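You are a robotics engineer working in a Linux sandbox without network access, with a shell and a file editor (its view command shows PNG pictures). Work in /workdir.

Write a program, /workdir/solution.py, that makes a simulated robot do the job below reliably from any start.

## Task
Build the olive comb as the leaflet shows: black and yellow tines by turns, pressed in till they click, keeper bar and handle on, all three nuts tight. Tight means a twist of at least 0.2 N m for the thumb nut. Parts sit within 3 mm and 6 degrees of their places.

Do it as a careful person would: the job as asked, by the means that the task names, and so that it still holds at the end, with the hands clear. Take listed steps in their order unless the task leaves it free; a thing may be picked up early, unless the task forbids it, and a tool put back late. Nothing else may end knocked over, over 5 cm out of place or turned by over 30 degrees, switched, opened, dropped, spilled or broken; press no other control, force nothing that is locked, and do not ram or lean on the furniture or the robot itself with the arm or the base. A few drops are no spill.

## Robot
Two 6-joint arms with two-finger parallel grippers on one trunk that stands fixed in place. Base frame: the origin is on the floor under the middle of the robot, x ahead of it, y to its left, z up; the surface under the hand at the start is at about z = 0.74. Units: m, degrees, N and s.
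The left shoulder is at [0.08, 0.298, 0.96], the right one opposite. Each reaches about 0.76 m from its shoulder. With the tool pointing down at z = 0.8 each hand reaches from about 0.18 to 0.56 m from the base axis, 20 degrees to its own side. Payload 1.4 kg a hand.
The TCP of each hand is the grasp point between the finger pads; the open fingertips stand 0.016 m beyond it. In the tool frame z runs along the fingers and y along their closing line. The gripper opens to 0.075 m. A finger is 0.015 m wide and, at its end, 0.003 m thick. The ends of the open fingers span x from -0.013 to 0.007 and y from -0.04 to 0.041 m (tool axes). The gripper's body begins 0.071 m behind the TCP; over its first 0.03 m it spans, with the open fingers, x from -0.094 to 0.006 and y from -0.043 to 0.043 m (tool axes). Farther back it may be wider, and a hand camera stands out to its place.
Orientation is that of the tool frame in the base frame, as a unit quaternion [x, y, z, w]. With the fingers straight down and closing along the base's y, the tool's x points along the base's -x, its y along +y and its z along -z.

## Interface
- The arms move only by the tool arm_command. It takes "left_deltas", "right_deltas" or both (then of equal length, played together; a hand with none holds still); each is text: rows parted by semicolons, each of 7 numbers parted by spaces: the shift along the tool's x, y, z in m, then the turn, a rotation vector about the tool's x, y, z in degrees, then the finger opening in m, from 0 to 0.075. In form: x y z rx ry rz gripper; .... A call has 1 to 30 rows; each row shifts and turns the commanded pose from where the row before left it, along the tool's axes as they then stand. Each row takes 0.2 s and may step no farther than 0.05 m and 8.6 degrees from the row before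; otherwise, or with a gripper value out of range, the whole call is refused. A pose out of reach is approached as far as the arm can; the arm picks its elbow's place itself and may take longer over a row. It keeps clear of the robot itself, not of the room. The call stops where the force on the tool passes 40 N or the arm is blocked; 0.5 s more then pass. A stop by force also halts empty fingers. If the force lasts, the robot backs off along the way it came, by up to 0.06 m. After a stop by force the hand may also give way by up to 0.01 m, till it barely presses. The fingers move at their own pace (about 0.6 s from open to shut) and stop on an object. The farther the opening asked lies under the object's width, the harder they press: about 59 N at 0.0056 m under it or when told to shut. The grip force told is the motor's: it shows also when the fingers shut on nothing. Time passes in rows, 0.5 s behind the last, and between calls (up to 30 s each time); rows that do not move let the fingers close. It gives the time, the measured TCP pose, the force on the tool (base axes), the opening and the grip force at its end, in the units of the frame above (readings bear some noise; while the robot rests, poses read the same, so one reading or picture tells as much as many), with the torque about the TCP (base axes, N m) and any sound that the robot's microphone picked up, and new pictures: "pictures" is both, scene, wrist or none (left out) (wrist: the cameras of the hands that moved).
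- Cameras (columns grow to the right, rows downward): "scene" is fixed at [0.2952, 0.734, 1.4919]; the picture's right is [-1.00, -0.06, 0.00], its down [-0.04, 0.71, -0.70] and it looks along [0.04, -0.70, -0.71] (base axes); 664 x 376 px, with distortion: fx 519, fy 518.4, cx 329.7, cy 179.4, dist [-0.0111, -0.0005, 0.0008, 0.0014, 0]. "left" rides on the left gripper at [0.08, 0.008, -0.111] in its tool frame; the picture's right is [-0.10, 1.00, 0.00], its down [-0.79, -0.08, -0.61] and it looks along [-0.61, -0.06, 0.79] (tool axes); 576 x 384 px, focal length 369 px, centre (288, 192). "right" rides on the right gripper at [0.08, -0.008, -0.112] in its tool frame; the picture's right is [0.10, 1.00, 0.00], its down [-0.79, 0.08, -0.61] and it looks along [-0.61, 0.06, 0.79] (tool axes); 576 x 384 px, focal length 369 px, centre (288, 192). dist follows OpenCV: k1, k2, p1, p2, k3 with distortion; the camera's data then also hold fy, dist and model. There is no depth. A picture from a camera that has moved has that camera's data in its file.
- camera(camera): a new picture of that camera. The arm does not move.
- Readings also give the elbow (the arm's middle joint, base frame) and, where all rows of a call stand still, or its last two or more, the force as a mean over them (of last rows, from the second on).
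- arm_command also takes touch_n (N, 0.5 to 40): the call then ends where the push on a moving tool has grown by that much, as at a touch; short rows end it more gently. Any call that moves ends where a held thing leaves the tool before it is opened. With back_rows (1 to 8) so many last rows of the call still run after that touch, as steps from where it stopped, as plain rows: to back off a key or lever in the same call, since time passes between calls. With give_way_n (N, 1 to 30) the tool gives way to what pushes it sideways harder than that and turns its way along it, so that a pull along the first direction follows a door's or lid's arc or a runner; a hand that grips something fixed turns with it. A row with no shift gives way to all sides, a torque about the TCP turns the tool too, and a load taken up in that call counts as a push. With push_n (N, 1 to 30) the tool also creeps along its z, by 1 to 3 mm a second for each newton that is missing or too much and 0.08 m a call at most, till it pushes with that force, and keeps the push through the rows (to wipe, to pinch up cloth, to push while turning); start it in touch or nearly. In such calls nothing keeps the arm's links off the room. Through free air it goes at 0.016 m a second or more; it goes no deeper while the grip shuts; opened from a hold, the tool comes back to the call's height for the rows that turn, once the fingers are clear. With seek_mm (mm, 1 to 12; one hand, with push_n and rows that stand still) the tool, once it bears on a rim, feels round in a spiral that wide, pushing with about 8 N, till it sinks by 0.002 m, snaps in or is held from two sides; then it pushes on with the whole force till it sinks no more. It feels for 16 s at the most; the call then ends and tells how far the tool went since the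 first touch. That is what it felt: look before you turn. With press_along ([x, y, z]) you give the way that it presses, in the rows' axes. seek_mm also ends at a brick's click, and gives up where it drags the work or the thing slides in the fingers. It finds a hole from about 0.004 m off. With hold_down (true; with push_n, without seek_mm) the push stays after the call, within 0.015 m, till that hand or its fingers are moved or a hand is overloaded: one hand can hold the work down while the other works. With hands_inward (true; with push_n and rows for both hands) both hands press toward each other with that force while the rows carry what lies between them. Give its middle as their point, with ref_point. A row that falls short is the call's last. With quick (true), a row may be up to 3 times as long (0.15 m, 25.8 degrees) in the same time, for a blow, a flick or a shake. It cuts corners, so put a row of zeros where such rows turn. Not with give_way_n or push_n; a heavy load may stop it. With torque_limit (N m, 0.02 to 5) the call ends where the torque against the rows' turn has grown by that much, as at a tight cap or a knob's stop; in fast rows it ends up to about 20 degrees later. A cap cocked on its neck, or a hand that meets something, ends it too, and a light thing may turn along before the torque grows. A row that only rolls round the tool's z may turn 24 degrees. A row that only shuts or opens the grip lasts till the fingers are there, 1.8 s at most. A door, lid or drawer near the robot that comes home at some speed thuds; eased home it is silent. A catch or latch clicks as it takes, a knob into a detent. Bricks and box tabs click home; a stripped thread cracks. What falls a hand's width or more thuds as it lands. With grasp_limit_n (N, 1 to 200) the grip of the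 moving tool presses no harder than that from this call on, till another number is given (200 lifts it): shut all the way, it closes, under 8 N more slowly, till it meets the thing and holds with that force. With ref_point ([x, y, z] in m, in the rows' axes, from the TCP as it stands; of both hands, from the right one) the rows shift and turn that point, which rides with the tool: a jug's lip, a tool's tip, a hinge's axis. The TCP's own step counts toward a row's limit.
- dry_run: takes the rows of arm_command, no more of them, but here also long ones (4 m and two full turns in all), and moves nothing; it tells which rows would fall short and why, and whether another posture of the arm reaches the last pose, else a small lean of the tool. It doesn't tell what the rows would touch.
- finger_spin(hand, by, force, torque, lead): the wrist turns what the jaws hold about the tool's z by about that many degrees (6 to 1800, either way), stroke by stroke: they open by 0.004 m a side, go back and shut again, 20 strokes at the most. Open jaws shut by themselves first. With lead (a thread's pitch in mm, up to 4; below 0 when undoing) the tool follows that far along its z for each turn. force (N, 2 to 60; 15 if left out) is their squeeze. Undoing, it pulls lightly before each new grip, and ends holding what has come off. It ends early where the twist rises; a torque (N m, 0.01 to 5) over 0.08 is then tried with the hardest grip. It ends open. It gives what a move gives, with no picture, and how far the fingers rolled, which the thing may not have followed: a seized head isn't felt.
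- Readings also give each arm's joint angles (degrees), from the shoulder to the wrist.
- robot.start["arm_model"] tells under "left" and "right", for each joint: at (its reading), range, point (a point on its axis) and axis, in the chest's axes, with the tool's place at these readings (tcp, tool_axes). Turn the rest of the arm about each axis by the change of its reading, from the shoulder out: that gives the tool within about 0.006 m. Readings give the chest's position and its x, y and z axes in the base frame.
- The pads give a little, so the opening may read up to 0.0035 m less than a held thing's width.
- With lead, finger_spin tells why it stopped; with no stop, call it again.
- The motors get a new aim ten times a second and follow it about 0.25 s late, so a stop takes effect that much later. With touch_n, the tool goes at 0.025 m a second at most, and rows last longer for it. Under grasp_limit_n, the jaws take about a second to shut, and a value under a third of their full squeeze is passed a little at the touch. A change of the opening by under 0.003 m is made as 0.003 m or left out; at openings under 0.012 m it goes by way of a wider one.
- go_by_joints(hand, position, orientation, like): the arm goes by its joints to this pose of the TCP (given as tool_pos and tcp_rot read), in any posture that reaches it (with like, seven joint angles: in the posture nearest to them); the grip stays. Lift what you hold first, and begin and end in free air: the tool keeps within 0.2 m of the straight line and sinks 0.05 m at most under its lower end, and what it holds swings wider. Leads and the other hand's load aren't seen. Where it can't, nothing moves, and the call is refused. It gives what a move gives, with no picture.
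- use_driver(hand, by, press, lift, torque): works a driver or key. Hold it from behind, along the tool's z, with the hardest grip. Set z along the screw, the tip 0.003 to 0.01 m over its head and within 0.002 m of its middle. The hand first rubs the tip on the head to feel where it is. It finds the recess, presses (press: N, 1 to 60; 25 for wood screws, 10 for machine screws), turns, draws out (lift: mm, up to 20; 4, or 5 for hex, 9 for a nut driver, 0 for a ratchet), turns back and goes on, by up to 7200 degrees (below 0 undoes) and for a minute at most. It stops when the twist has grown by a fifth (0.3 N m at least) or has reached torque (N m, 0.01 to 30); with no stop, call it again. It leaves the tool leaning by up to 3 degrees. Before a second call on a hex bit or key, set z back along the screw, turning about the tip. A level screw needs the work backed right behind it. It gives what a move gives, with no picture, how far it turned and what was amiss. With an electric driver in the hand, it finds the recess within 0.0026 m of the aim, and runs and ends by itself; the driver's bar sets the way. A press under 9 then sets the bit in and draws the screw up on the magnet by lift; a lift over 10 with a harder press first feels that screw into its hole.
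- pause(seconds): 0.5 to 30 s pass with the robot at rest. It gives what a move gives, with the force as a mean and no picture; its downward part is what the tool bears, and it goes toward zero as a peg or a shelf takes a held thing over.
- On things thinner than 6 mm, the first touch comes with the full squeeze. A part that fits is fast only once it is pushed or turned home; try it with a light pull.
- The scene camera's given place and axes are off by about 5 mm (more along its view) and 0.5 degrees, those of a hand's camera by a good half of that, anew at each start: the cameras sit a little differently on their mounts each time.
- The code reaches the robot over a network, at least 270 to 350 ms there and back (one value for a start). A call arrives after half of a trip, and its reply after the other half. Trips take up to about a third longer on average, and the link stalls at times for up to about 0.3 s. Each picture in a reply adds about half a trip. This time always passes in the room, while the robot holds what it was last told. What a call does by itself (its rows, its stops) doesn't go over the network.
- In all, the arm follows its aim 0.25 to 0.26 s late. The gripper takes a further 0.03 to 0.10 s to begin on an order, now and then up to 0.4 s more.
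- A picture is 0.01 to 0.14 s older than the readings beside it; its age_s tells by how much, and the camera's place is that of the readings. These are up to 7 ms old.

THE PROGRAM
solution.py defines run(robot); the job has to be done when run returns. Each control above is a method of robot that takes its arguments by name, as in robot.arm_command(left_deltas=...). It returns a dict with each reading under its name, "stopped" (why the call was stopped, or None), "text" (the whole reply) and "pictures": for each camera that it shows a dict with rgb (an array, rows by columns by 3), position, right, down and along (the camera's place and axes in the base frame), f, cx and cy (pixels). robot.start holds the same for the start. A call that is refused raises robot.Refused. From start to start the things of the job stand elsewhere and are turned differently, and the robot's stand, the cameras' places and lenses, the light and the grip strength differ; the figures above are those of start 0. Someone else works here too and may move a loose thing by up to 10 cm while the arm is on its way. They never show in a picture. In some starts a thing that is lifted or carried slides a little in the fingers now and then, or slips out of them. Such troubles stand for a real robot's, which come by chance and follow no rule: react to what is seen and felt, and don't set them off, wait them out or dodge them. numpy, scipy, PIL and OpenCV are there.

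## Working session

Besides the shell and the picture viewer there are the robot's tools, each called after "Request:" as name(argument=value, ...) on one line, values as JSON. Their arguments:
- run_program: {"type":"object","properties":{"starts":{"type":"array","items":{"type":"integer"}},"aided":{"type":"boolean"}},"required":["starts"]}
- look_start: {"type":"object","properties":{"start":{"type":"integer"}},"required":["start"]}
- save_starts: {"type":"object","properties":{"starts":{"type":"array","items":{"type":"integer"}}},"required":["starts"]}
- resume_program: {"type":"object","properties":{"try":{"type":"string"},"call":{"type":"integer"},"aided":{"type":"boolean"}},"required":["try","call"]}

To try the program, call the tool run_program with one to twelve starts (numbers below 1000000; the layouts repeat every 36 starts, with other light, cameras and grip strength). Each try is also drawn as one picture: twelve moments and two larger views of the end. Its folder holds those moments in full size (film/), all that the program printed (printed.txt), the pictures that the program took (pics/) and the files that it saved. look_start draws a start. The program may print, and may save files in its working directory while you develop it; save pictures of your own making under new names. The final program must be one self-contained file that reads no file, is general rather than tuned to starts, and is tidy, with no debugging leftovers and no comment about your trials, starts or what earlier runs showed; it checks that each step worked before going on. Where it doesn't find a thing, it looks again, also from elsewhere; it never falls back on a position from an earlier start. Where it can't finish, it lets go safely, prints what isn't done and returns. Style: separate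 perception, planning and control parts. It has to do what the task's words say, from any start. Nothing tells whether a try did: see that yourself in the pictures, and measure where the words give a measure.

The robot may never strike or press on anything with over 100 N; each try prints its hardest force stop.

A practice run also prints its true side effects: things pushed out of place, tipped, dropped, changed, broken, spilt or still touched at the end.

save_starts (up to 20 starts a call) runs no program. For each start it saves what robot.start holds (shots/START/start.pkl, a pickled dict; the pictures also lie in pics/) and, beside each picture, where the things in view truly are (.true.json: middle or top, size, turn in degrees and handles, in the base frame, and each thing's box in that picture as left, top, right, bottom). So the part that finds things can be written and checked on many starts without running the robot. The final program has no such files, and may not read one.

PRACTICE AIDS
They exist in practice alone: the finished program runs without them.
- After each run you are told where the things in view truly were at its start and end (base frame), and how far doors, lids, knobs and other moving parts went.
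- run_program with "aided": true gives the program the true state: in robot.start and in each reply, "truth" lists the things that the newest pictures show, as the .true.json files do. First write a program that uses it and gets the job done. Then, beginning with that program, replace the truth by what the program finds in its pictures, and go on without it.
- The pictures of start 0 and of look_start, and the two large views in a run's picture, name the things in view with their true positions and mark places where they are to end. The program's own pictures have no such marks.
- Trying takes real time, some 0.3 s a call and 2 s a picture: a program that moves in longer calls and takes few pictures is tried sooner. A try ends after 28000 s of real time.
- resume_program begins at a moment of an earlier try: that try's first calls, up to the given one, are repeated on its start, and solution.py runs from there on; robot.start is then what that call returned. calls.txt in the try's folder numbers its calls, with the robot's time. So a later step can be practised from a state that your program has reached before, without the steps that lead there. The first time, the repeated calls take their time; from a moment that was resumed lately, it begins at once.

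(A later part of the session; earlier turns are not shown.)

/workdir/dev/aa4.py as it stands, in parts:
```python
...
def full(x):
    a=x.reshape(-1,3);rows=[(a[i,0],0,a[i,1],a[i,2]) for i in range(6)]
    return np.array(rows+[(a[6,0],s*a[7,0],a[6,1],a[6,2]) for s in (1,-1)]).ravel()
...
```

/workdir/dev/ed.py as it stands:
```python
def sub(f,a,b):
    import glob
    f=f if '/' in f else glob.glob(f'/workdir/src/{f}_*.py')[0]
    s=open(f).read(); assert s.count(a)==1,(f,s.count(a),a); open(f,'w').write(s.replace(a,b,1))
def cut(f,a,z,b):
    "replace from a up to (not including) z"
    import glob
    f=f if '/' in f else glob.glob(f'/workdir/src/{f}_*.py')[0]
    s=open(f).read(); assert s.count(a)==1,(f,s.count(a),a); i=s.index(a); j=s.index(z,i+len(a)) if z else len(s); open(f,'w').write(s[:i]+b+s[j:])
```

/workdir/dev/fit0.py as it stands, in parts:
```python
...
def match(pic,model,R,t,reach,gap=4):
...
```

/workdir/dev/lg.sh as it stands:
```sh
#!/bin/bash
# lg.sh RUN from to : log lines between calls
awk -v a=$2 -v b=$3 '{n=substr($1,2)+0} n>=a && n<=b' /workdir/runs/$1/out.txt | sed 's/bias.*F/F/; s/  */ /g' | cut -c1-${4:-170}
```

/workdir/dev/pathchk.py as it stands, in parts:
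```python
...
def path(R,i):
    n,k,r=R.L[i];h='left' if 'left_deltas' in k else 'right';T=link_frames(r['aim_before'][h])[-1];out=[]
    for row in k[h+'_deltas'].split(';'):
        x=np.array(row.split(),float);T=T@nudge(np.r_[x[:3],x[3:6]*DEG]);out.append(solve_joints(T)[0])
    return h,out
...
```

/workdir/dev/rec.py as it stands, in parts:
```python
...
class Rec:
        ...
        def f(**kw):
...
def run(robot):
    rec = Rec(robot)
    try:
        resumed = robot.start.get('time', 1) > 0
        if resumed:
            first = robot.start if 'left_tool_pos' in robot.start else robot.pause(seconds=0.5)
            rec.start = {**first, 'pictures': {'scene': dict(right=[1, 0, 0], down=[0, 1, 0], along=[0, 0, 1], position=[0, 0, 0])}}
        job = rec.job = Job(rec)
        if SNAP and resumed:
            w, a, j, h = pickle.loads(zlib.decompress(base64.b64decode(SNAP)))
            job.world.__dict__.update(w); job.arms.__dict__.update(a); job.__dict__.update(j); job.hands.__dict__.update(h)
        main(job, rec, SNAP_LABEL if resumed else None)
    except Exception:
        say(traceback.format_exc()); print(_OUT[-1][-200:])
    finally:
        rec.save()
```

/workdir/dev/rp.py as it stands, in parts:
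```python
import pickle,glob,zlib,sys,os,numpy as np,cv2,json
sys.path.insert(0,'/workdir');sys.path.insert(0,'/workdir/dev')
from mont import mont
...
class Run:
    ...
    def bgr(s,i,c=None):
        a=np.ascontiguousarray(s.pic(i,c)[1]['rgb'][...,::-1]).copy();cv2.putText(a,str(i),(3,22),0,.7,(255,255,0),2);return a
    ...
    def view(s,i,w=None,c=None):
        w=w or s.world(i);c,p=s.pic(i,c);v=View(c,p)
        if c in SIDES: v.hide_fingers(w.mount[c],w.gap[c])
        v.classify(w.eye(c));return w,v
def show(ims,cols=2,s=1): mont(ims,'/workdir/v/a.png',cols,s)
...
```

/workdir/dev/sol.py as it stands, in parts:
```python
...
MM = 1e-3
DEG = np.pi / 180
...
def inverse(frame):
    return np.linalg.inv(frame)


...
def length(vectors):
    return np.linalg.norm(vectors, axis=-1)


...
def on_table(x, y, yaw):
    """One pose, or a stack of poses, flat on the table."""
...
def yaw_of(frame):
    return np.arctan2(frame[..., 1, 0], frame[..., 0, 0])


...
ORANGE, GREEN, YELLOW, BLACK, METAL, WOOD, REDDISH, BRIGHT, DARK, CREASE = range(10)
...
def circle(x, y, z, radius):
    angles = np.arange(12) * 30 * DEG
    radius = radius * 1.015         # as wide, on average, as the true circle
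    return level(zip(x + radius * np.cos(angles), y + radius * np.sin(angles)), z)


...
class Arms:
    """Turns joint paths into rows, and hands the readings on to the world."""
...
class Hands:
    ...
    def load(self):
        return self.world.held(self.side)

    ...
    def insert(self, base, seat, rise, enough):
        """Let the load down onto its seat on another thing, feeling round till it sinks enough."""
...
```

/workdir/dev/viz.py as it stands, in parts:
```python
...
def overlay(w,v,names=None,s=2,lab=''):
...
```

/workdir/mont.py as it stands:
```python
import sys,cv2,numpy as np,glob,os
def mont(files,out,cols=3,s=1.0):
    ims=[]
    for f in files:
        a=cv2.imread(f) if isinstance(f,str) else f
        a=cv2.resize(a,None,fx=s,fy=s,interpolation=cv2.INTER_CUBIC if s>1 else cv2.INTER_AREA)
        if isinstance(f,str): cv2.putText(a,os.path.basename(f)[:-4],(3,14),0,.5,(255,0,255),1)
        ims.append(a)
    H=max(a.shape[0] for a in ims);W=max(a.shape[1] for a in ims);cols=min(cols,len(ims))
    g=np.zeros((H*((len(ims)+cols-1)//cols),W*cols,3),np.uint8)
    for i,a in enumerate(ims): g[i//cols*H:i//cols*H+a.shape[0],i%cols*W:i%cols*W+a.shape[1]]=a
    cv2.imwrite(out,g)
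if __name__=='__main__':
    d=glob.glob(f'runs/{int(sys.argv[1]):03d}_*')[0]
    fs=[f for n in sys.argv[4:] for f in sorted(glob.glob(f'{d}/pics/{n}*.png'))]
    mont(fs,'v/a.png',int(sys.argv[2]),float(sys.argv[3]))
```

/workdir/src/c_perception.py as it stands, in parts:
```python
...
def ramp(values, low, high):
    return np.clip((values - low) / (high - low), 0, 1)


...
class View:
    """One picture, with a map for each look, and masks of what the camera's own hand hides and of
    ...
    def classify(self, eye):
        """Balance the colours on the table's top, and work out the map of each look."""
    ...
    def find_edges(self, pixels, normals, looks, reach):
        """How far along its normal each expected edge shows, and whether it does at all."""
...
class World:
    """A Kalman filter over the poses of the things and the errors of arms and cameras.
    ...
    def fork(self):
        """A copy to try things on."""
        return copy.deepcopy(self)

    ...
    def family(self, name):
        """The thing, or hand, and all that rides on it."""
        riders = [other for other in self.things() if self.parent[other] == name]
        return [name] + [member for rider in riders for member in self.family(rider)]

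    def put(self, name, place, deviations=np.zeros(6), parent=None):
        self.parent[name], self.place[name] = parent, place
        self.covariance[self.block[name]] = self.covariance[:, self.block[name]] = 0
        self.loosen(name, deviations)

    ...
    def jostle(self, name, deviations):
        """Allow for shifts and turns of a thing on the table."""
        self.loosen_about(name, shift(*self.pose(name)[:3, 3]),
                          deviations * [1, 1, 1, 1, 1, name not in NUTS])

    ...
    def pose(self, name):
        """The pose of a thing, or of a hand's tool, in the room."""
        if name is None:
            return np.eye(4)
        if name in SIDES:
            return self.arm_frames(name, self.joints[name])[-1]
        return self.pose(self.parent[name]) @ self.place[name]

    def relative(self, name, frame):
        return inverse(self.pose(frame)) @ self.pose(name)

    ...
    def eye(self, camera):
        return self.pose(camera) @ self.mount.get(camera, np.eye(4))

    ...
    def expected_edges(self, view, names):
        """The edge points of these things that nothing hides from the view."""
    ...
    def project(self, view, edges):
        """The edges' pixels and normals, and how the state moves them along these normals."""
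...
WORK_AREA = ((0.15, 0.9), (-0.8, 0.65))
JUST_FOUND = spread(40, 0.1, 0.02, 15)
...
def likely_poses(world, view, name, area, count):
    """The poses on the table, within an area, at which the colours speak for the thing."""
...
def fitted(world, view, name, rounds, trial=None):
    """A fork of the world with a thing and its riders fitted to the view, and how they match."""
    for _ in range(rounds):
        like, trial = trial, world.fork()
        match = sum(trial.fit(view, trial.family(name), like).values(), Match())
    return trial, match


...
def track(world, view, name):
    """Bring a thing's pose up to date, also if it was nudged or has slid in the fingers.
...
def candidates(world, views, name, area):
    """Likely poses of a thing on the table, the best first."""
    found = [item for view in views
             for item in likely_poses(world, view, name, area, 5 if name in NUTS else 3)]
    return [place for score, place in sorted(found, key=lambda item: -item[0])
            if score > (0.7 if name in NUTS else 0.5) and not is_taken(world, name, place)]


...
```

```bash
cd /workdir; export OMP_NUM_THREADS=1; sed -i "s/job.hands.__dict__.update(h)$/job.hands.__dict__.update(h); job.world.calibrated = True/" dev/rec.py; grep "SNAP" runs/046_start735/out.txt | tr '\n' ' ' | cut -c1-900; echo; sh dev/lg.sh 046_start754 0 200 130 | grep -v "travel\|stretch" | head -50
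```

```text
[39 99] SNAP surveyed [39 99] SNAP yellow tine 5 [114 306] SNAP yellow tine 4 [129 342] SNAP yellow tine 3 [143 377] SNAP yellow tine 2 [159 417] SNAP yellow tine 1 [175 456] SNAP black tine 6 [192 494] SNAP black tine 5 [216 546] SNAP black tine 4 [231 585] SNAP black tine 3 [250 628] SNAP black tine 2 [269 674] SNAP black tine 1 [284 714] SNAP bar [309 774] SNAP nut 3 [586 1372] SNAP nut 1 [606 1439] SNAP trouble606 [773 1857] SNAP trouble773 [861 2023] SNAP trouble861 [1114 2643] SNAP handle [1134 2702] SNAP nut 2 [1317 3164] SNAP trouble1317 

[0 0] > survey {'stopped': None, 'text': 'tim
[7 13] > find head (v v) right
[16 32] recognise right head False 209/411 148/339 155/383 157/373 [0. 0. 0.] [0. 0. 0.] arm [0. 0. 0.]
[18 36] recognise right head False 174/394 151/347 141/326 153/380 [0. 0. 0.] [0. 0. 0.] arm [0. 0. 0.]
[26 60] recognise right head False 180/443 166/389 167/428 161/361 [0. 0. 0.] [0. 0. 0.] arm [0. 0. 0.]
[28 64] recognise right head False 118/475 161/377 172/428 115/465 [0. 0. 0.] [0. 0. 0.] arm [0. 0. 0.]
[34 87] recognise right head False 162/382 159/382 167/375 116/419 [0. 0. 0.] [0. 0. 0.] arm [0. 0. 0.]
[36 91] recognise right head False 212/421 208/423 163/371 112/428 [0. 0. 0.] [0. 0. 0.] arm [0. 0. 0.]
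[40 101] recognise right head True 276/457 154/386 169/369 202/462 [153.3 96.2 0. ] [ 0. 0. 94.] arm [ -3.7 -6.1 -11.9]
[44 112] > find nut 1 (v v v) right
[46 115] recognise right nut 1 True 31/31 31/31 [ 596.3 -306.8 740. ] [-0. 0. -0.] arm [-0.1 0.3 -0.8]
[46 115] > find nut 2 (v v v) right
[48 117] recognise right nut 2 False 20/20 [0. 0. 0.] [0. 0. 0.] arm [0. 0. 0.]
[50 121] recognise right nut 2 True 32/32 32/32 [ 614.3 -116. 740. ] [ 0. -0. 0.] arm [ 0.5 1.6 -0. ]
[50 121] > find nut 3 (v v v) right
[52 124] recognise right nut 3 False 20/20 [0. 0. 0.] [0. 0. 0.] arm [0. 0. 0.]
[54 127] recognise right nut 3 True 25/25 25/25 [ 776.8 -205.4 740. ] [ 0. -0. 0.] arm [-0.2 0.5 -0.5]
[54 127] > find handle (v v v) right
[56 132] recognise right handle True 89/93 88/93 19/37 13/53 [456.5 -75.9 740. ] [ 0. -0. -9.1] arm [-0.5 -0. -0.5]
[56 132] > find bar (v v v) right
[62 150] recognise right bar True 295/305 295/305 294/305 295/305 [ 343.1 -200.4 740. ] [ 0. 0. -76.2] arm [0.4 1.3 2.9]
[65 159] > find rack (v v) left
[67 164] recognise left rack True 500/516 501/516 388/516 396/534 [456.1 281.2 740. ] [ 0. 0. -87.1] arm [ 4.7 -2.9 0.8]
[69 170] track left rack True 472/502 [-0.7 1.9 -0. ] [ 0. 0. -0.8] arm [ 0.7 1.5 -0.1]
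[71 175] track left rack True 427/437 [ 0.9 -0. 0. ] [-0. 0. -0.2] arm [ 0.9 -1.2 0.4]
[73 178] recognise left head True 394/485 396/485 399/482 307/508 399/485 [-9.2 -3.7 0. ] [ 0. 0. -0.4] arm [-4.8 10.5 -2.3]
[75 184] track left head True 358/416 [-0.5 -1.1 0. ] [ 0. -0. -0.8] arm [ 1.1 0.8 -0.6]
[78 196] track right head None 246/434 240/435 [0. 0. 0.] [ 0. 0. -0.] arm [0. 0. 0.]
[78 196] > survey {'stopped': None, 'text': 'tim
[85 211] > find head (v v) right
[94 230] recognise right head False 199/415 184/398 144/345 165/398 [0. 0. 0.] [0. 0. 0.] arm [0. 0. 0.]
[96 234] recognise right head False 151/379 147/340 151/367 139/376 [0. 0. 0.] [0. 0. 0.] arm [0. 0. 0.]
[104 259] recognise right head False 168/436 172/439 208/445 110/458 [0. 0. 0.] [0. 0. 0.] arm [0. 0. 0.]
[106 262] recognise right head False 170/433 173/429 200/438 122/472 [0. 0. 0.] [0. 0. 0.] arm [0. 0. 0.]
[112 285] recognise right head False 162/397 198/417 158/394 104/431 [0. 0. 0.] [0. 0. 0.] arm [0. 0. 0.]
[114 289] recognise right head False 179/391 177/384 157/400 120/432 [0. 0. 0.] [0. 0. 0.] arm [0. 0. 0.]
[118 299] recognise right head False 209/444 164/442 197/424 171/383 [0. 0. 0.] [0. 0. 0.] arm [0. 0. 0.]
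[120 303] recognise right head False 195/420 171/388 200/406 193/422 [0. 0. 0.] [0. 0. 0.] arm [0. 0. 0.]
[122 311] > survey {'stopped': None, 'text': 'tim
[129 326] > find head (v v) right
[138 345] recognise right head True 300/428 153/384 150/332 154/336 [158.9 96.4 0. ] [ 0. 0. 95.7] arm [ -0.1 -6.1 -15.6]
[142 355] > find nut 1 (v v v) right
[144 359] recognise right nut 1 True 29/31 29/31 [ 597.9 -306.8 740. ] [-0. 0. -0.] arm [-0.3 0.1 0.2]
[144 359] > find nut 2 (v v v) right
[146 362] recognise right nut 2 False 20/20 [0. 0. 0.] [0. 0. 0.] arm [0. 0. 0.]
[148 365] recognise right nut 2 True 31/32 31/32 [ 614.2 -118.9 740. ] [-0. 0. -0.] arm [ 0.6 1.7 -0. ]
[148 365] > find nut 3 (v v v) right
[150 369] recognise right nut 3 False 19/19 [0. 0. 0.] [0. 0. 0.] arm [0. 0. 0.]
[152 372] recognise right nut 3 True 24/24 24/24 [ 774.1 -209.1 740. ] [ 0. -0. 0.] arm [-1.1 0.3 -0.7]
[152 372] > find handle (v v v) right
```

```bash
cd /workdir; export OMP_NUM_THREADS=1; cat dev/viz.py | head -20; cat > dev/t_h.py <<'E'
import sys; sys.path.insert(0,'/workdir/dev')
from rp import *
R=Run('046_start754');ims=[]
T=[t for t in R.L[0][2]['truth'] if 'head' in t['name']][0];print(T['centre'],T['yaw'])
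for i in (16,78,138):
    w,v=R.view(i);near=on_table(.556,.096,95*DEG);area=near[:2,3:]+np.array([-1,1])*.14;best=None
    for sc,place in [(0,near),*likely_poses(w,v,'head',area,3)]:
        t=w.fork();t.put('head',place);t.jostle('head',JUST_FOUND);out=[]
        for rounds in (3,6):
            u,m=fitted(t,v,'head',rounds);out.append('%d/%d'%(m.shown,m.expected))
            if best is None or m.share>best[0]: best=m.share,u
        print(i,'%.2f'%sc,place[:2,3].round(3),round(yaw_of(place)/DEG),out)
    im=R.bgr(i);u=best[1];e=u.expected_edges(v,['head']);px,n,_=u.project(v,e);off,found=v.find_edges(px,n,e.looks,np.full(len(px),2.));ok=found&(abs(off)<1.4+e.slack)
    print({int(l):(int(ok[e.looks==l].sum()),int((e.looks==l).sum())) for l in np.unique(e.looks)})
    c=px.mean(0);big=cv2.resize(im,None,fx=2,fy=2,interpolation=cv2.INTER_CUBIC)
    for p,o in zip(px,ok): cv2.circle(big,tuple((2*p+.5).round().astype(int)),1,(0,255,0) if o else (255,0,0),-1)
    ims.append(cv2.getRectSubPix(big,(1000,400),(float(np.clip(2*c[0],500,652)),float(max(200,2*c[1])))))
show(ims,1,1)
E
python dev/t_h.py
```

```text
import numpy as np,cv2
import sol as S
def overlay(w,v,names=None,s=2,lab=''):
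    a=cv2.resize(np.clip(v.rgb,0,255).astype(np.uint8)[...,::-1],None,fx=s,fy=s,interpolation=cv2.INTER_CUBIC).copy()
    e=w.expected_edges(v,names or w.things())
    if len(e.points):
        p,_,_=w.project(v,e)
        for x in p: cv2.circle(a,tuple(int(c) for c in ((x+.5)*s-.5)*16),int(8*s),(255,0,255),-1,cv2.LINE_AA,4)
    cv2.putText(a,str(lab),(3,22),0,.7,(255,255,0),2)
    return a
[0.592, 0.082, 0.767] 92.0
16 0.00 [0.56 0.1 ] 95 ['158/394', '158/394']
16 0.80 [0.59 0.17] 90 ['144/345', '155/335']
16 0.77 [0.59 0.13] 91 ['195/407', '181/412']
16 0.76 [0.59 0.12] 89 ['151/382', '153/389']
{0: (90, 164), 8: (13, 57), 9: (98, 191)}
78 0.00 [0.56 0.1 ] 95 ['247/439', '240/434']
78 0.75 [0.55 0.09] 91 ['232/434', '252/440']
78 0.72 [0.56 0.12] 92 ['162/417', '161/425']
78 0.60 [0.56 0.13] -89 ['121/425', '107/420']
{0: (88, 160), 8: (41, 63), 9: (120, 213)}
138 0.00 [0.56 0.1 ] 95 ['155/388', '158/393']
138 0.78 [0.59 0.17] 91 ['154/333', '146/329']
138 0.77 [0.59 0.14] 91 ['162/363', '171/376']
138 0.77 [0.58 0.11] 95 ['146/377', '161/382']
{0: (74, 127), 8: (7, 45), 9: (66, 163)}
```

View /workdir/v/a.png

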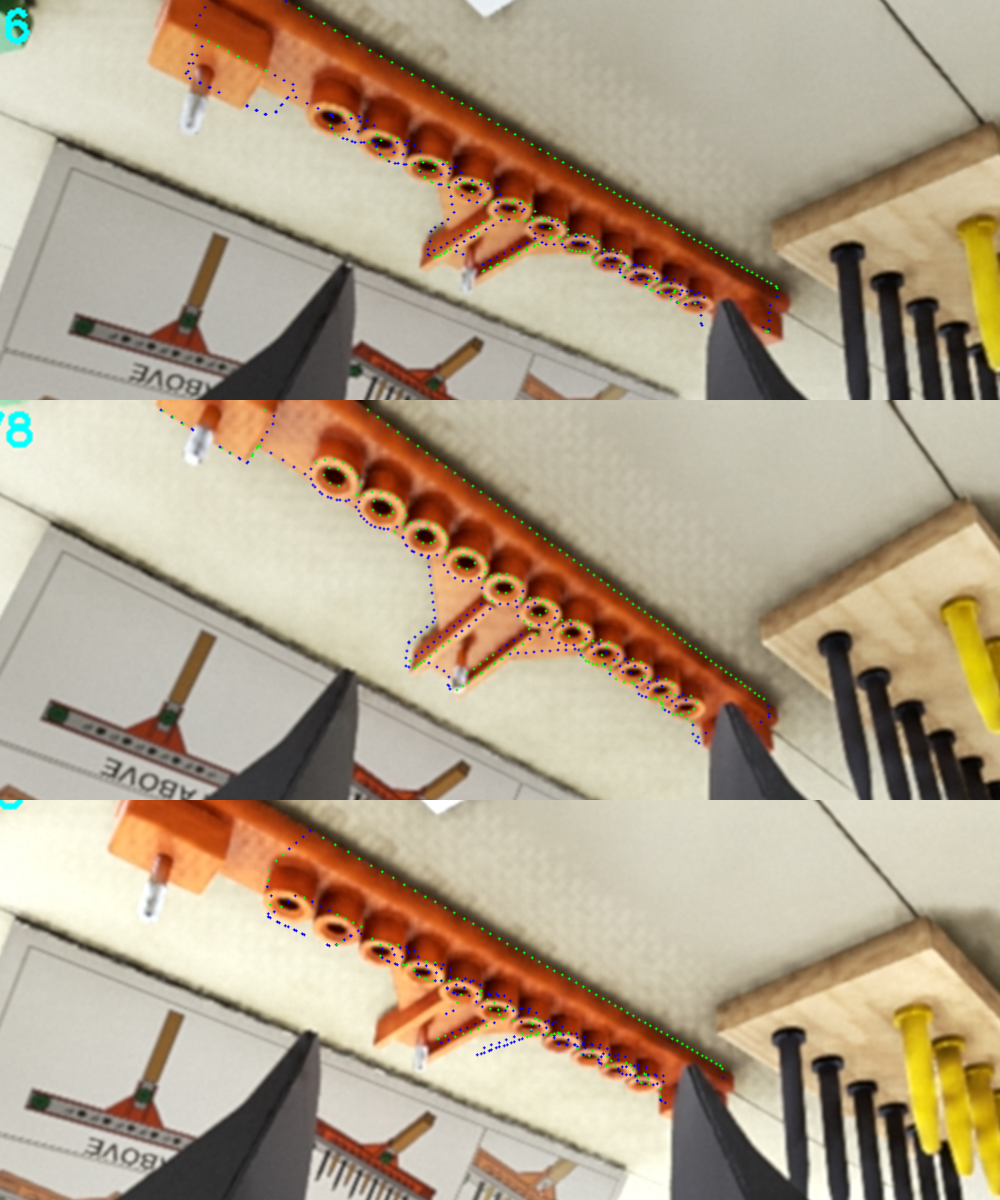

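```bash
cd /workdir; export OMP_NUM_THREADS=1; cat > dev/t_or.py <<'E'
import sys,re; sys.path.insert(0,'/workdir/dev')
from rp import *
def variants(v):
    r,g,b=cv2.split(v.colour);t=r+g+b+.15;pale=ramp(v.rgb[...,1],110,165)
    return [v.maps[ORANGE],ramp((r-g)/np.minimum(t,1.8),.08,.28),ramp((r-g)/t,.08-.02*pale,.28-.16*pale),ramp((r-g)/np.minimum(t,1.5),.1,.24)]
res=[]
for d in sorted(glob.glob('/workdir/runs/0[3-5]*/log.pkl'))[int(sys.argv[1])::2]:
    d=os.path.dirname(d)
    ls=[(int(m[1]),m[2],m[4],m[5]) for l in open(d+'/out.txt') for m in [re.match(r'\[(\d+) \d+\]\s+(recognise|track) (left|right) head (\w+) (\d+/\d+)',l)] if m]
    if len(ls)<4 or not os.path.isdir(d+'/pics'): continue
    R=Run(os.path.basename(d));tr=[x for x in ls if x[1]=='track' and int(x[3].split('/')[1])>60]
    sh=lambda x:eval(x[3])
    pick=[x for x in ls if x[1]=='recognise'][:1]+sorted([x for x in tr if sh(x)>.45],key=sh)[:2]+tr[::max(1,len(tr)//3)][:3]
    if '754' in d: pick+=[x for x in ls if x[1]=='recognise'][1:8]
    for i,kind,ok,_ in pick:
        if i not in R.P: continue
        try: w,v=R.view(i)
        except Exception: continue
        out=[]
        for m in variants(v):
            v.maps[ORANGE]=m
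            if kind=='track': u,mt=fitted(w,v,'head',2);out.append((mt.share,(inverse(u.pose(v.camera))@u.pose('head'))[:3,3]))
            else:
                T=[t for t in R.L[0][2].get('truth') or [] if 'head' in t['name']]
                if not T or i>150: break
                area=np.array(T[0]['centre'][:2])[:,None]+np.array([-1,1])*.14;best=(0,np.zeros(3))
                for place in candidates(w,[v],'head',area):
                    t=w.fork();t.put('head',place);t.jostle('head',JUST_FOUND);u,mt=fitted(t,v,'head',3)
                    if mt.share>best[0]: best=(mt.share,(inverse(u.pose(v.camera))@u.pose('head'))[:3,3])
                out.append(best)
        if len(out)==4: res.append((d[-12:],i,kind,out))
pickle.dump(res,open(f'/tmp/or{sys.argv[1]}.pkl','wb'))
E
(timeout 560 python dev/t_or.py 0 & timeout 560 python dev/t_or.py 1; wait); cat > dev/t_or2.py <<'E'
import pickle,numpy as np
np.set_printoptions(precision=3,suppress=True)
res=sum((pickle.load(open(f'/tmp/or{i}.pkl','rb')) for i in (0,1)),[])
for kind in ('track','recognise'):
    r=[x for x in res if x[2]==kind];S=np.array([[o[0] for o in x[3]] for x in r]);P=np.array([[o[1] for o in x[3]] for x in r])*1e3
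    good=S.min(1)>.7
    print(kind,len(r),'mean',S.mean(0),'<.6',(S<.6).sum(0),'<.7',(S<.7).sum(0),'shift',np.median(np.linalg.norm(P-P[:,:1],axis=2)[good],0),'mean shift',(P-P[:,:1])[good].mean(0).ravel())
    for x,s in zip(r,S):
        if np.ptp(s)>.1: print('  ',x[:2],s)
E
python dev/t_or2.py
```

```text
track 300 mean [0.81  0.814 0.814 0.812] <.6 [8 7 8 9] <.7 [52 45 49 49] shift [0.    0.038 0.017 0.065] mean shift [ 0.     0.     0.     0.011  0.002 -0.027  0.007 -0.003 -0.017  0.022
  0.007 -0.058]
   ('038_start363', 215) [0.688 0.533 0.517 0.53 ]
   ('042_start388', 270) [0.726 0.716 0.606 0.695]
   ('046_start743', 220) [0.848 0.74  0.783 0.734]
   ('042_start387', 294) [0.592 0.765 0.729 0.821]
   ('044_start385', 133) [0.585 0.708 0.604 0.708]
   ('046_start744', 218) [0.708 0.567 0.561 0.562]
   ('51_start1097', 124) [0.591 0.697 0.677 0.682]
recognise 67 mean [0.806 0.858 0.867 0.875] <.6 [9 3 0 0] <.7 [12  4  1  0] shift [0.    0.1   0.108 0.171] mean shift [ 0.     0.     0.     0.04  -0.011 -0.164  0.012  0.006 -0.076  0.079
 -0.023 -0.248]
   ('045_start385', 9) [0.571 0.858 0.878 0.872]
   ('042_start385', 9) [0.614 0.86  0.883 0.866]
   ('043_start385', 9) [0.582 0.869 0.878 0.883]
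   ('044_start385', 9) [0.737 0.852 0.877 0.862]
   ('046_start729', 9) [0.661 0.796 0.731 0.8  ]
   ('046_start754', 16) [0.468 0.762 0.762 0.786]
   ('046_start754', 18) [0.457 0.806 0.784 0.8  ]
   ('046_start754', 26) [0.436 0.459 0.655 0.733]
   ('046_start754', 28) [0.495 0.485 0.727 0.746]
   ('046_start754', 34) [0.492 0.721 0.71  0.728]
   ('046_start754', 36) [0.441 0.478 0.707 0.721]
   ('046_start754', 40) [0.413 0.649 0.737 0.754]
```

```bash
cd /workdir; export OMP_NUM_THREADS=1; cat > dev/t_or3.py <<'E'
import sys,re; sys.path.insert(0,'/workdir/dev')
from rp import *
def variants(v):
    r,g,b=cv2.split(v.colour);t=r+g+b+.15
    return [v.maps[ORANGE],ramp((r-g)/np.minimum(t,1.5),.1,.24)]
ims=[]
for run,i in (('038_start363',215),('046_start743',220),('046_start744',218)):
    R=Run(run);w,v=R.view(i);print([l for l in open(R.d+'/out.txt') if l.startswith('[%d '%i) and 'head' in l])
    for m in variants(v):
        v.maps[ORANGE]=m;u=w.fork();ok=track(u,v,'head');print(run,ok,fitted(u,v,'head',1)[1],(u.relative('head',v.camera)[:3,3]/MM).round(1))
        ims.append(overlay(u,v,['head'],1,i))
show(ims,2,1)
bad=[0,0];n=0
for d in sorted(glob.glob('shots/*/start.pkl')):
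    s=pickle.load(open(d,'rb'));f=glob.glob(os.path.dirname(d)+'/pics/*scene*.true.json')
    T=json.load(open(f[0]));T=T if isinstance(T,list) else T.get('things',T);T=[t for t in T if 'head' in t['name']]
    if not T: continue
    w=World(s['pictures']['scene']);Arms(type('R',(),{'start':s}),w);w.put('head',np.eye(4));v=View('scene',s['pictures']['scene']);v.classify(w.eye('scene'));n+=1;o=[]
    for k,m in enumerate(variants(v)):
        v.maps[ORANGE]=m;c=likely_poses(w,v,'head',WORK_AREA,1);ok=bool(c) and c[0][0]>.5 and length(c[0][1][:2,3]-T[0]['centre'][:2])<.09;bad[k]+=not ok;o.append(ok)
    if o[0]!=o[1]: print(d,o)
print(n,bad)
E
python dev/t_or3.py
```

```text
['[215 571]   track left head True 119/178 129/172 [0.2 0.2 0. ] [ 0. -0.  0.] arm [-0.3 -0.3 -0. ]\n']
038_start363 True Match(expected=178, shown=124) [97.9  0.3 57.2]
038_start363 None Match(expected=182, shown=93) [98.  -0.3 57. ]
['[220 600]   track left head True 292/345 292/341 [ 0.1 -0.6  0. ] [ 0.  -0.  -0.1] arm [-0.3 -0.2 -0.2]\n']
046_start743 True Match(expected=334, shown=286) [28.8  1.  94.5]
046_start743 True Match(expected=332, shown=240) [28.6  1.4 95. ]
['[218 573]   track left head True 129/183 125/170 [ 0.1 -0.3  0. ] [-0.   0.   0.5] arm [-1.1 -0.9 -1. ]\n']
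046_start744 True Match(expected=175, shown=130) [105.    0.1  41.2]
046_start744 None Match(expected=181, shown=99) [105.3  -1.6  42.1]
shots/113/start.pkl [np.False_, np.True_]
56 [12, 11]
```

View /workdir/v/a.png

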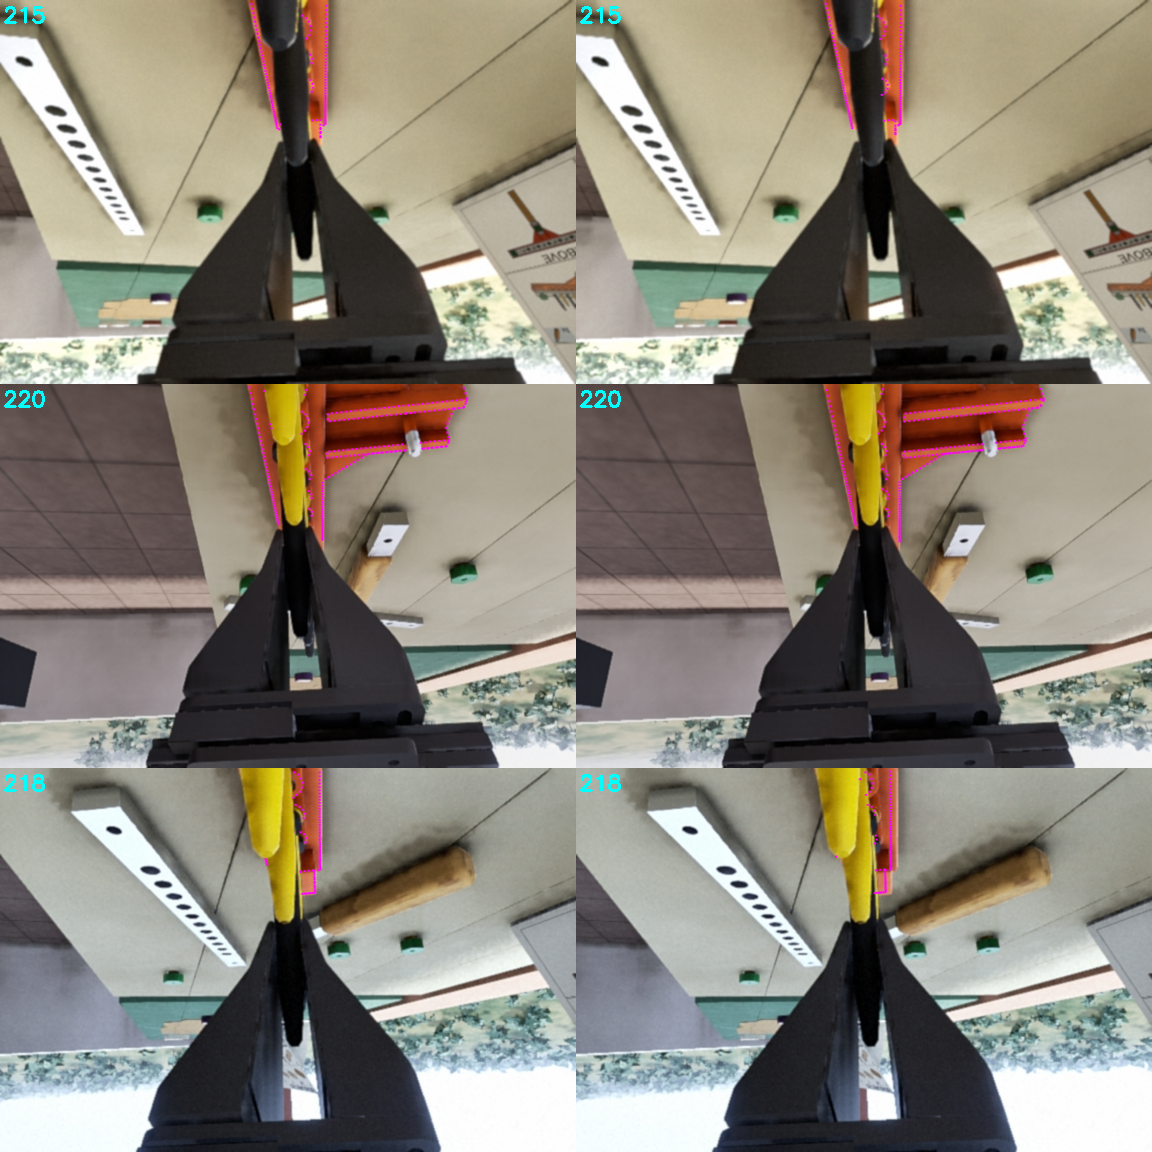

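```bash
cd /workdir; export OMP_NUM_THREADS=1; python - <<'E'
import sys; sys.path.insert(0,'dev')
from ed import *
cut('dev/t_or.py','    return [v.maps[ORANGE]','res=[]','''    new=ramp((r-g)/np.minimum(t,1.5),.1,.24)
    return [v.maps[ORANGE],(v.maps[ORANGE]+new)/2,ramp((r-g)/np.minimum(t,1.5),.1,.3)*ramp((g-b)/t-(r-g)/t,.12,.04),new*ramp((g-b)/t-(r-g)/t,.12,.04)]
''')
E
(timeout 560 python dev/t_or.py 0 & timeout 560 python dev/t_or.py 1; wait); python dev/t_or2.py
```

```text
track 300 mean [0.81  0.812 0.815 0.812] <.6 [8 7 8 9] <.7 [52 51 46 49] shift [0.    0.049 0.051 0.065] mean shift [ 0.     0.     0.     0.017  0.006 -0.042 -0.005  0.    -0.012  0.022
  0.006 -0.058]
   ('038_start363', 215) [0.688 0.514 0.511 0.53 ]
   ('046_start743', 220) [0.848 0.751 0.746 0.734]
   ('042_start387', 294) [0.592 0.763 0.792 0.821]
   ('044_start385', 133) [0.585 0.67  0.698 0.708]
   ('046_start744', 218) [0.708 0.571 0.541 0.52 ]
recognise 67 mean [0.806 0.857 0.863 0.875] <.6 [9 2 2 0] <.7 [12  4  2  0] shift [0.    0.154 0.118 0.171] mean shift [ 0.     0.     0.     0.049 -0.017 -0.173 -0.027 -0.014 -0.059  0.078
 -0.023 -0.248]
   ('045_start385', 9) [0.571 0.852 0.854 0.872]
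   ('042_start385', 9) [0.614 0.859 0.865 0.866]
   ('043_start385', 9) [0.582 0.871 0.866 0.883]
   ('044_start385', 9) [0.737 0.867 0.867 0.878]
   ('046_start729', 9) [0.661 0.787 0.793 0.8  ]
   ('046_start754', 16) [0.468 0.748 0.769 0.786]
   ('046_start754', 18) [0.457 0.759 0.773 0.8  ]
   ('046_start754', 26) [0.436 0.439 0.471 0.733]
   ('046_start754', 28) [0.495 0.656 0.726 0.746]
   ('046_start754', 34) [0.492 0.727 0.722 0.728]
   ('046_start754', 36) [0.441 0.471 0.494 0.721]
   ('046_start754', 40) [0.413 0.662 0.735 0.754]
```

```bash
cd /workdir; export OMP_NUM_THREADS=1; cat > dev/t_or3.py <<'E'
import sys,re; sys.path.insert(0,'/workdir/dev')
from rp import *
def variants(v):
    r,g,b=cv2.split(v.colour);t=r+g+b+.15
    return [v.maps[ORANGE],ramp((r-g)/np.minimum(t,1.5),.1,.24)]
ims=[]
for run,i in (('038_start363',215),('046_start743',220),('046_start744',218)):
    R=Run(run);w,v=R.view(i)
    for m in variants(v):
        v.maps[ORANGE]=m;u,_=fitted(w,v,'head',2)
        e=u.expected_edges(v,u.family('head'));px,n,_=u.project(v,e);off,found=v.find_edges(px,n,e.looks,np.full(len(px),3.));ok=found&(abs(off)<1.4+e.slack)
        big=cv2.resize(R.bgr(i)[:150,240:350],None,fx=4,fy=4,interpolation=cv2.INTER_CUBIC)
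        for p,o in list(zip(px,ok))[::1]: cv2.circle(big,tuple((4*(p-[240,0])+1.5).round().astype(int)),1,(0,255,0) if o else (255,0,0),-1)
        ims.append(big)
cv2.imwrite('v/a.png',np.vstack([np.hstack(ims[::2]),np.hstack(ims[1::2])]))
E
python dev/t_or3.py
```

```text
(no output)
```

View /workdir/v/a.png

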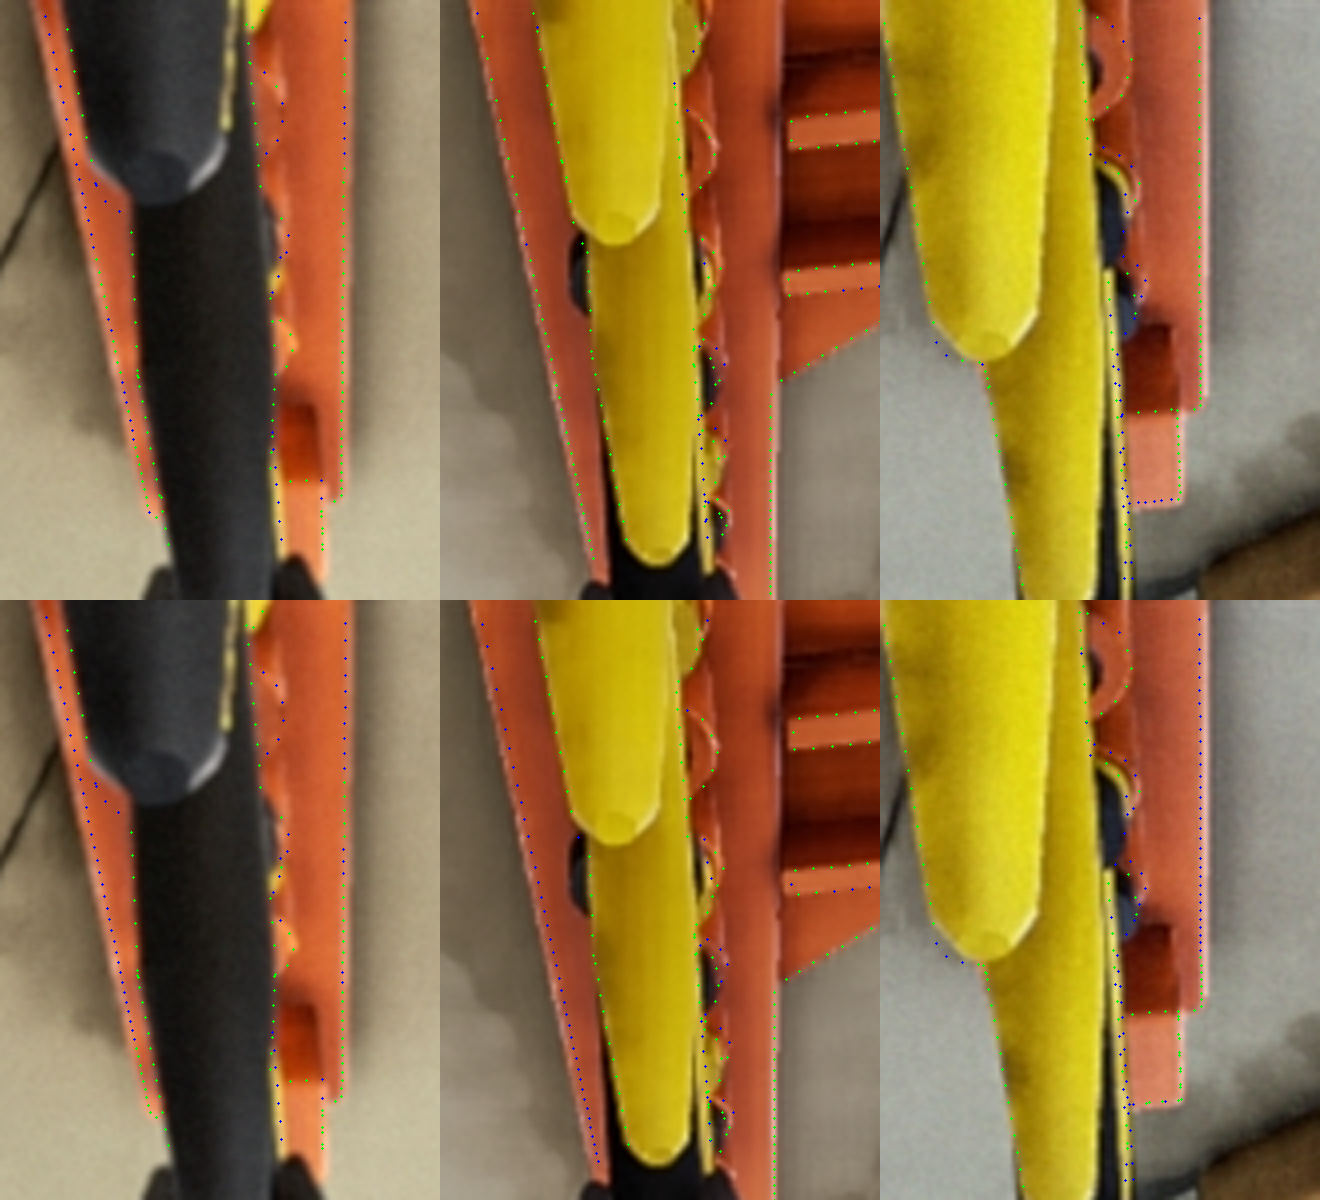

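```bash
cd /workdir; export OMP_NUM_THREADS=1; sed -n 30,112p src/b_shapes.py
```

```text
    heading: float = 0.0    # of the part that the nut clamps


BAR_STUDS = (Stud(143 * MM, 0, 53 * MM, 40 * MM), Stud(-143 * MM, 0, 53 * MM, 40 * MM))
HANDLE_STUD = Stud(0, -62 * MM, 31.5 * MM, 19 * MM, 90 * DEG)


class Solid:
    """A convex body between two polygons that have as many corners."""

    def __init__(self, low, high, look):
        low, high = np.array(low, float) * MM, np.array(high, float) * MM
        n = len(low)
        this = np.arange(n)
        after = (this + 1) % n
        self.look = look
        self.corners = np.vstack([low, high])
        self.middle = self.corners.mean(0)
        normals = np.vstack([np.cross(high[after] - low, high - low[after]),
                             np.cross(low, low[after]).sum(0), np.cross(high, high[after]).sum(0)])
        faces = np.vstack([(low + low[after] + high + high[after]) / 4, low.mean(0), high.mean(0)])
        self.normals = unit(normals) * np.sign(((faces - self.middle) * normals).sum(1))[:, None]
        self.offsets = (self.normals * faces).sum(1)
        self.starts = np.vstack([low, low, high])
        self.ends = np.vstack([high, low[after], high[after]])
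        self.face_a = self.normals[np.tile(this, 3)]
        self.face_b = self.normals[np.r_[(this - 1) % n, [n] * n, [n + 1] * n]]


class Loop:
    """A closed line on a face; `look` says how its inside differs from its outside."""

    def __init__(self, points, look, facing=1):
        self.look = look
        self.starts = np.array(points, float) * MM
        self.ends = np.roll(self.starts, -1, 0)
        self.middle = self.starts.mean(0)
        self.face_a = np.tile([0.0, 0.0, facing], (len(self.starts), 1))
        self.face_b = -self.face_a


class Shape:
    """Solids and loops, and probes: points that should (+) or should not (-) show a colour.

    Edges under the height `shaded` are lost in the thing's own shadow.
    """

    def __init__(self, solids, loops=(), probes=(), shaded=-np.inf):
        parts = [*solids, *loops]
        counts = [len(part.starts) for part in parts]
        self.solids = solids
        self.probes = [(np.array(points, float) * MM, look, w) for points, look, w in probes]
        self.starts = np.vstack([part.starts for part in parts])
        self.ends = np.vstack([part.ends for part in parts])
        self.face_a = np.vstack([part.face_a for part in parts])
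        self.face_b = np.vstack([part.face_b for part in parts])
        self.middles = np.repeat([part.middle for part in parts], counts, 0)
        self.looks = np.repeat([part.look for part in parts], counts)
        self.looks[np.maximum(self.starts, self.ends)[:, 2] < shaded * MM] = PLAIN
        self.is_loop = np.repeat([isinstance(part, Loop) for part in parts], counts)
        self.corners = np.vstack([solid.corners for solid in solids])
        self.normals = np.vstack([solid.normals for solid in solids])
        self.offsets = np.concatenate([solid.offsets for solid in solids])
        self.first_faces = np.cumsum([0] + [len(solid.offsets) for solid in solids[:-1]])
        self.solid_looks = np.array([solid.look for solid in solids])
        self.centre = (self.corners.min(0) + self.corners.max(0)) / 2
        self.radius = length(self.corners - self.centre).max()

    def cloud(self):
        """Points along all edges and just under all faces, a few millimetres apart."""
        edges = [np.linspace(a, b, int(length(b - a) / (5 * MM)) + 2)
                 for a, b in zip(self.starts, self.ends)]
        lattice = np.array(grid(*(np.arange(high - 0.1 * MM, low, -10 * MM) for low, high
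                                  in zip(self.corners.min(0), self.corners.max(0)))))
        skin = lattice[abs(self.distance(lattice) + 4 * MM) < 4 * MM]
        return thinned(np.vstack([self.corners, *edges, skin]), 4 * MM)

    def distance(self, points):
        """How far points lie outside the shape, at least; below zero inside it."""
        beyond = points @ self.normals.T - self.offsets
        return np.maximum.reduceat(beyond, self.first_faces, -1).min(-1)
```

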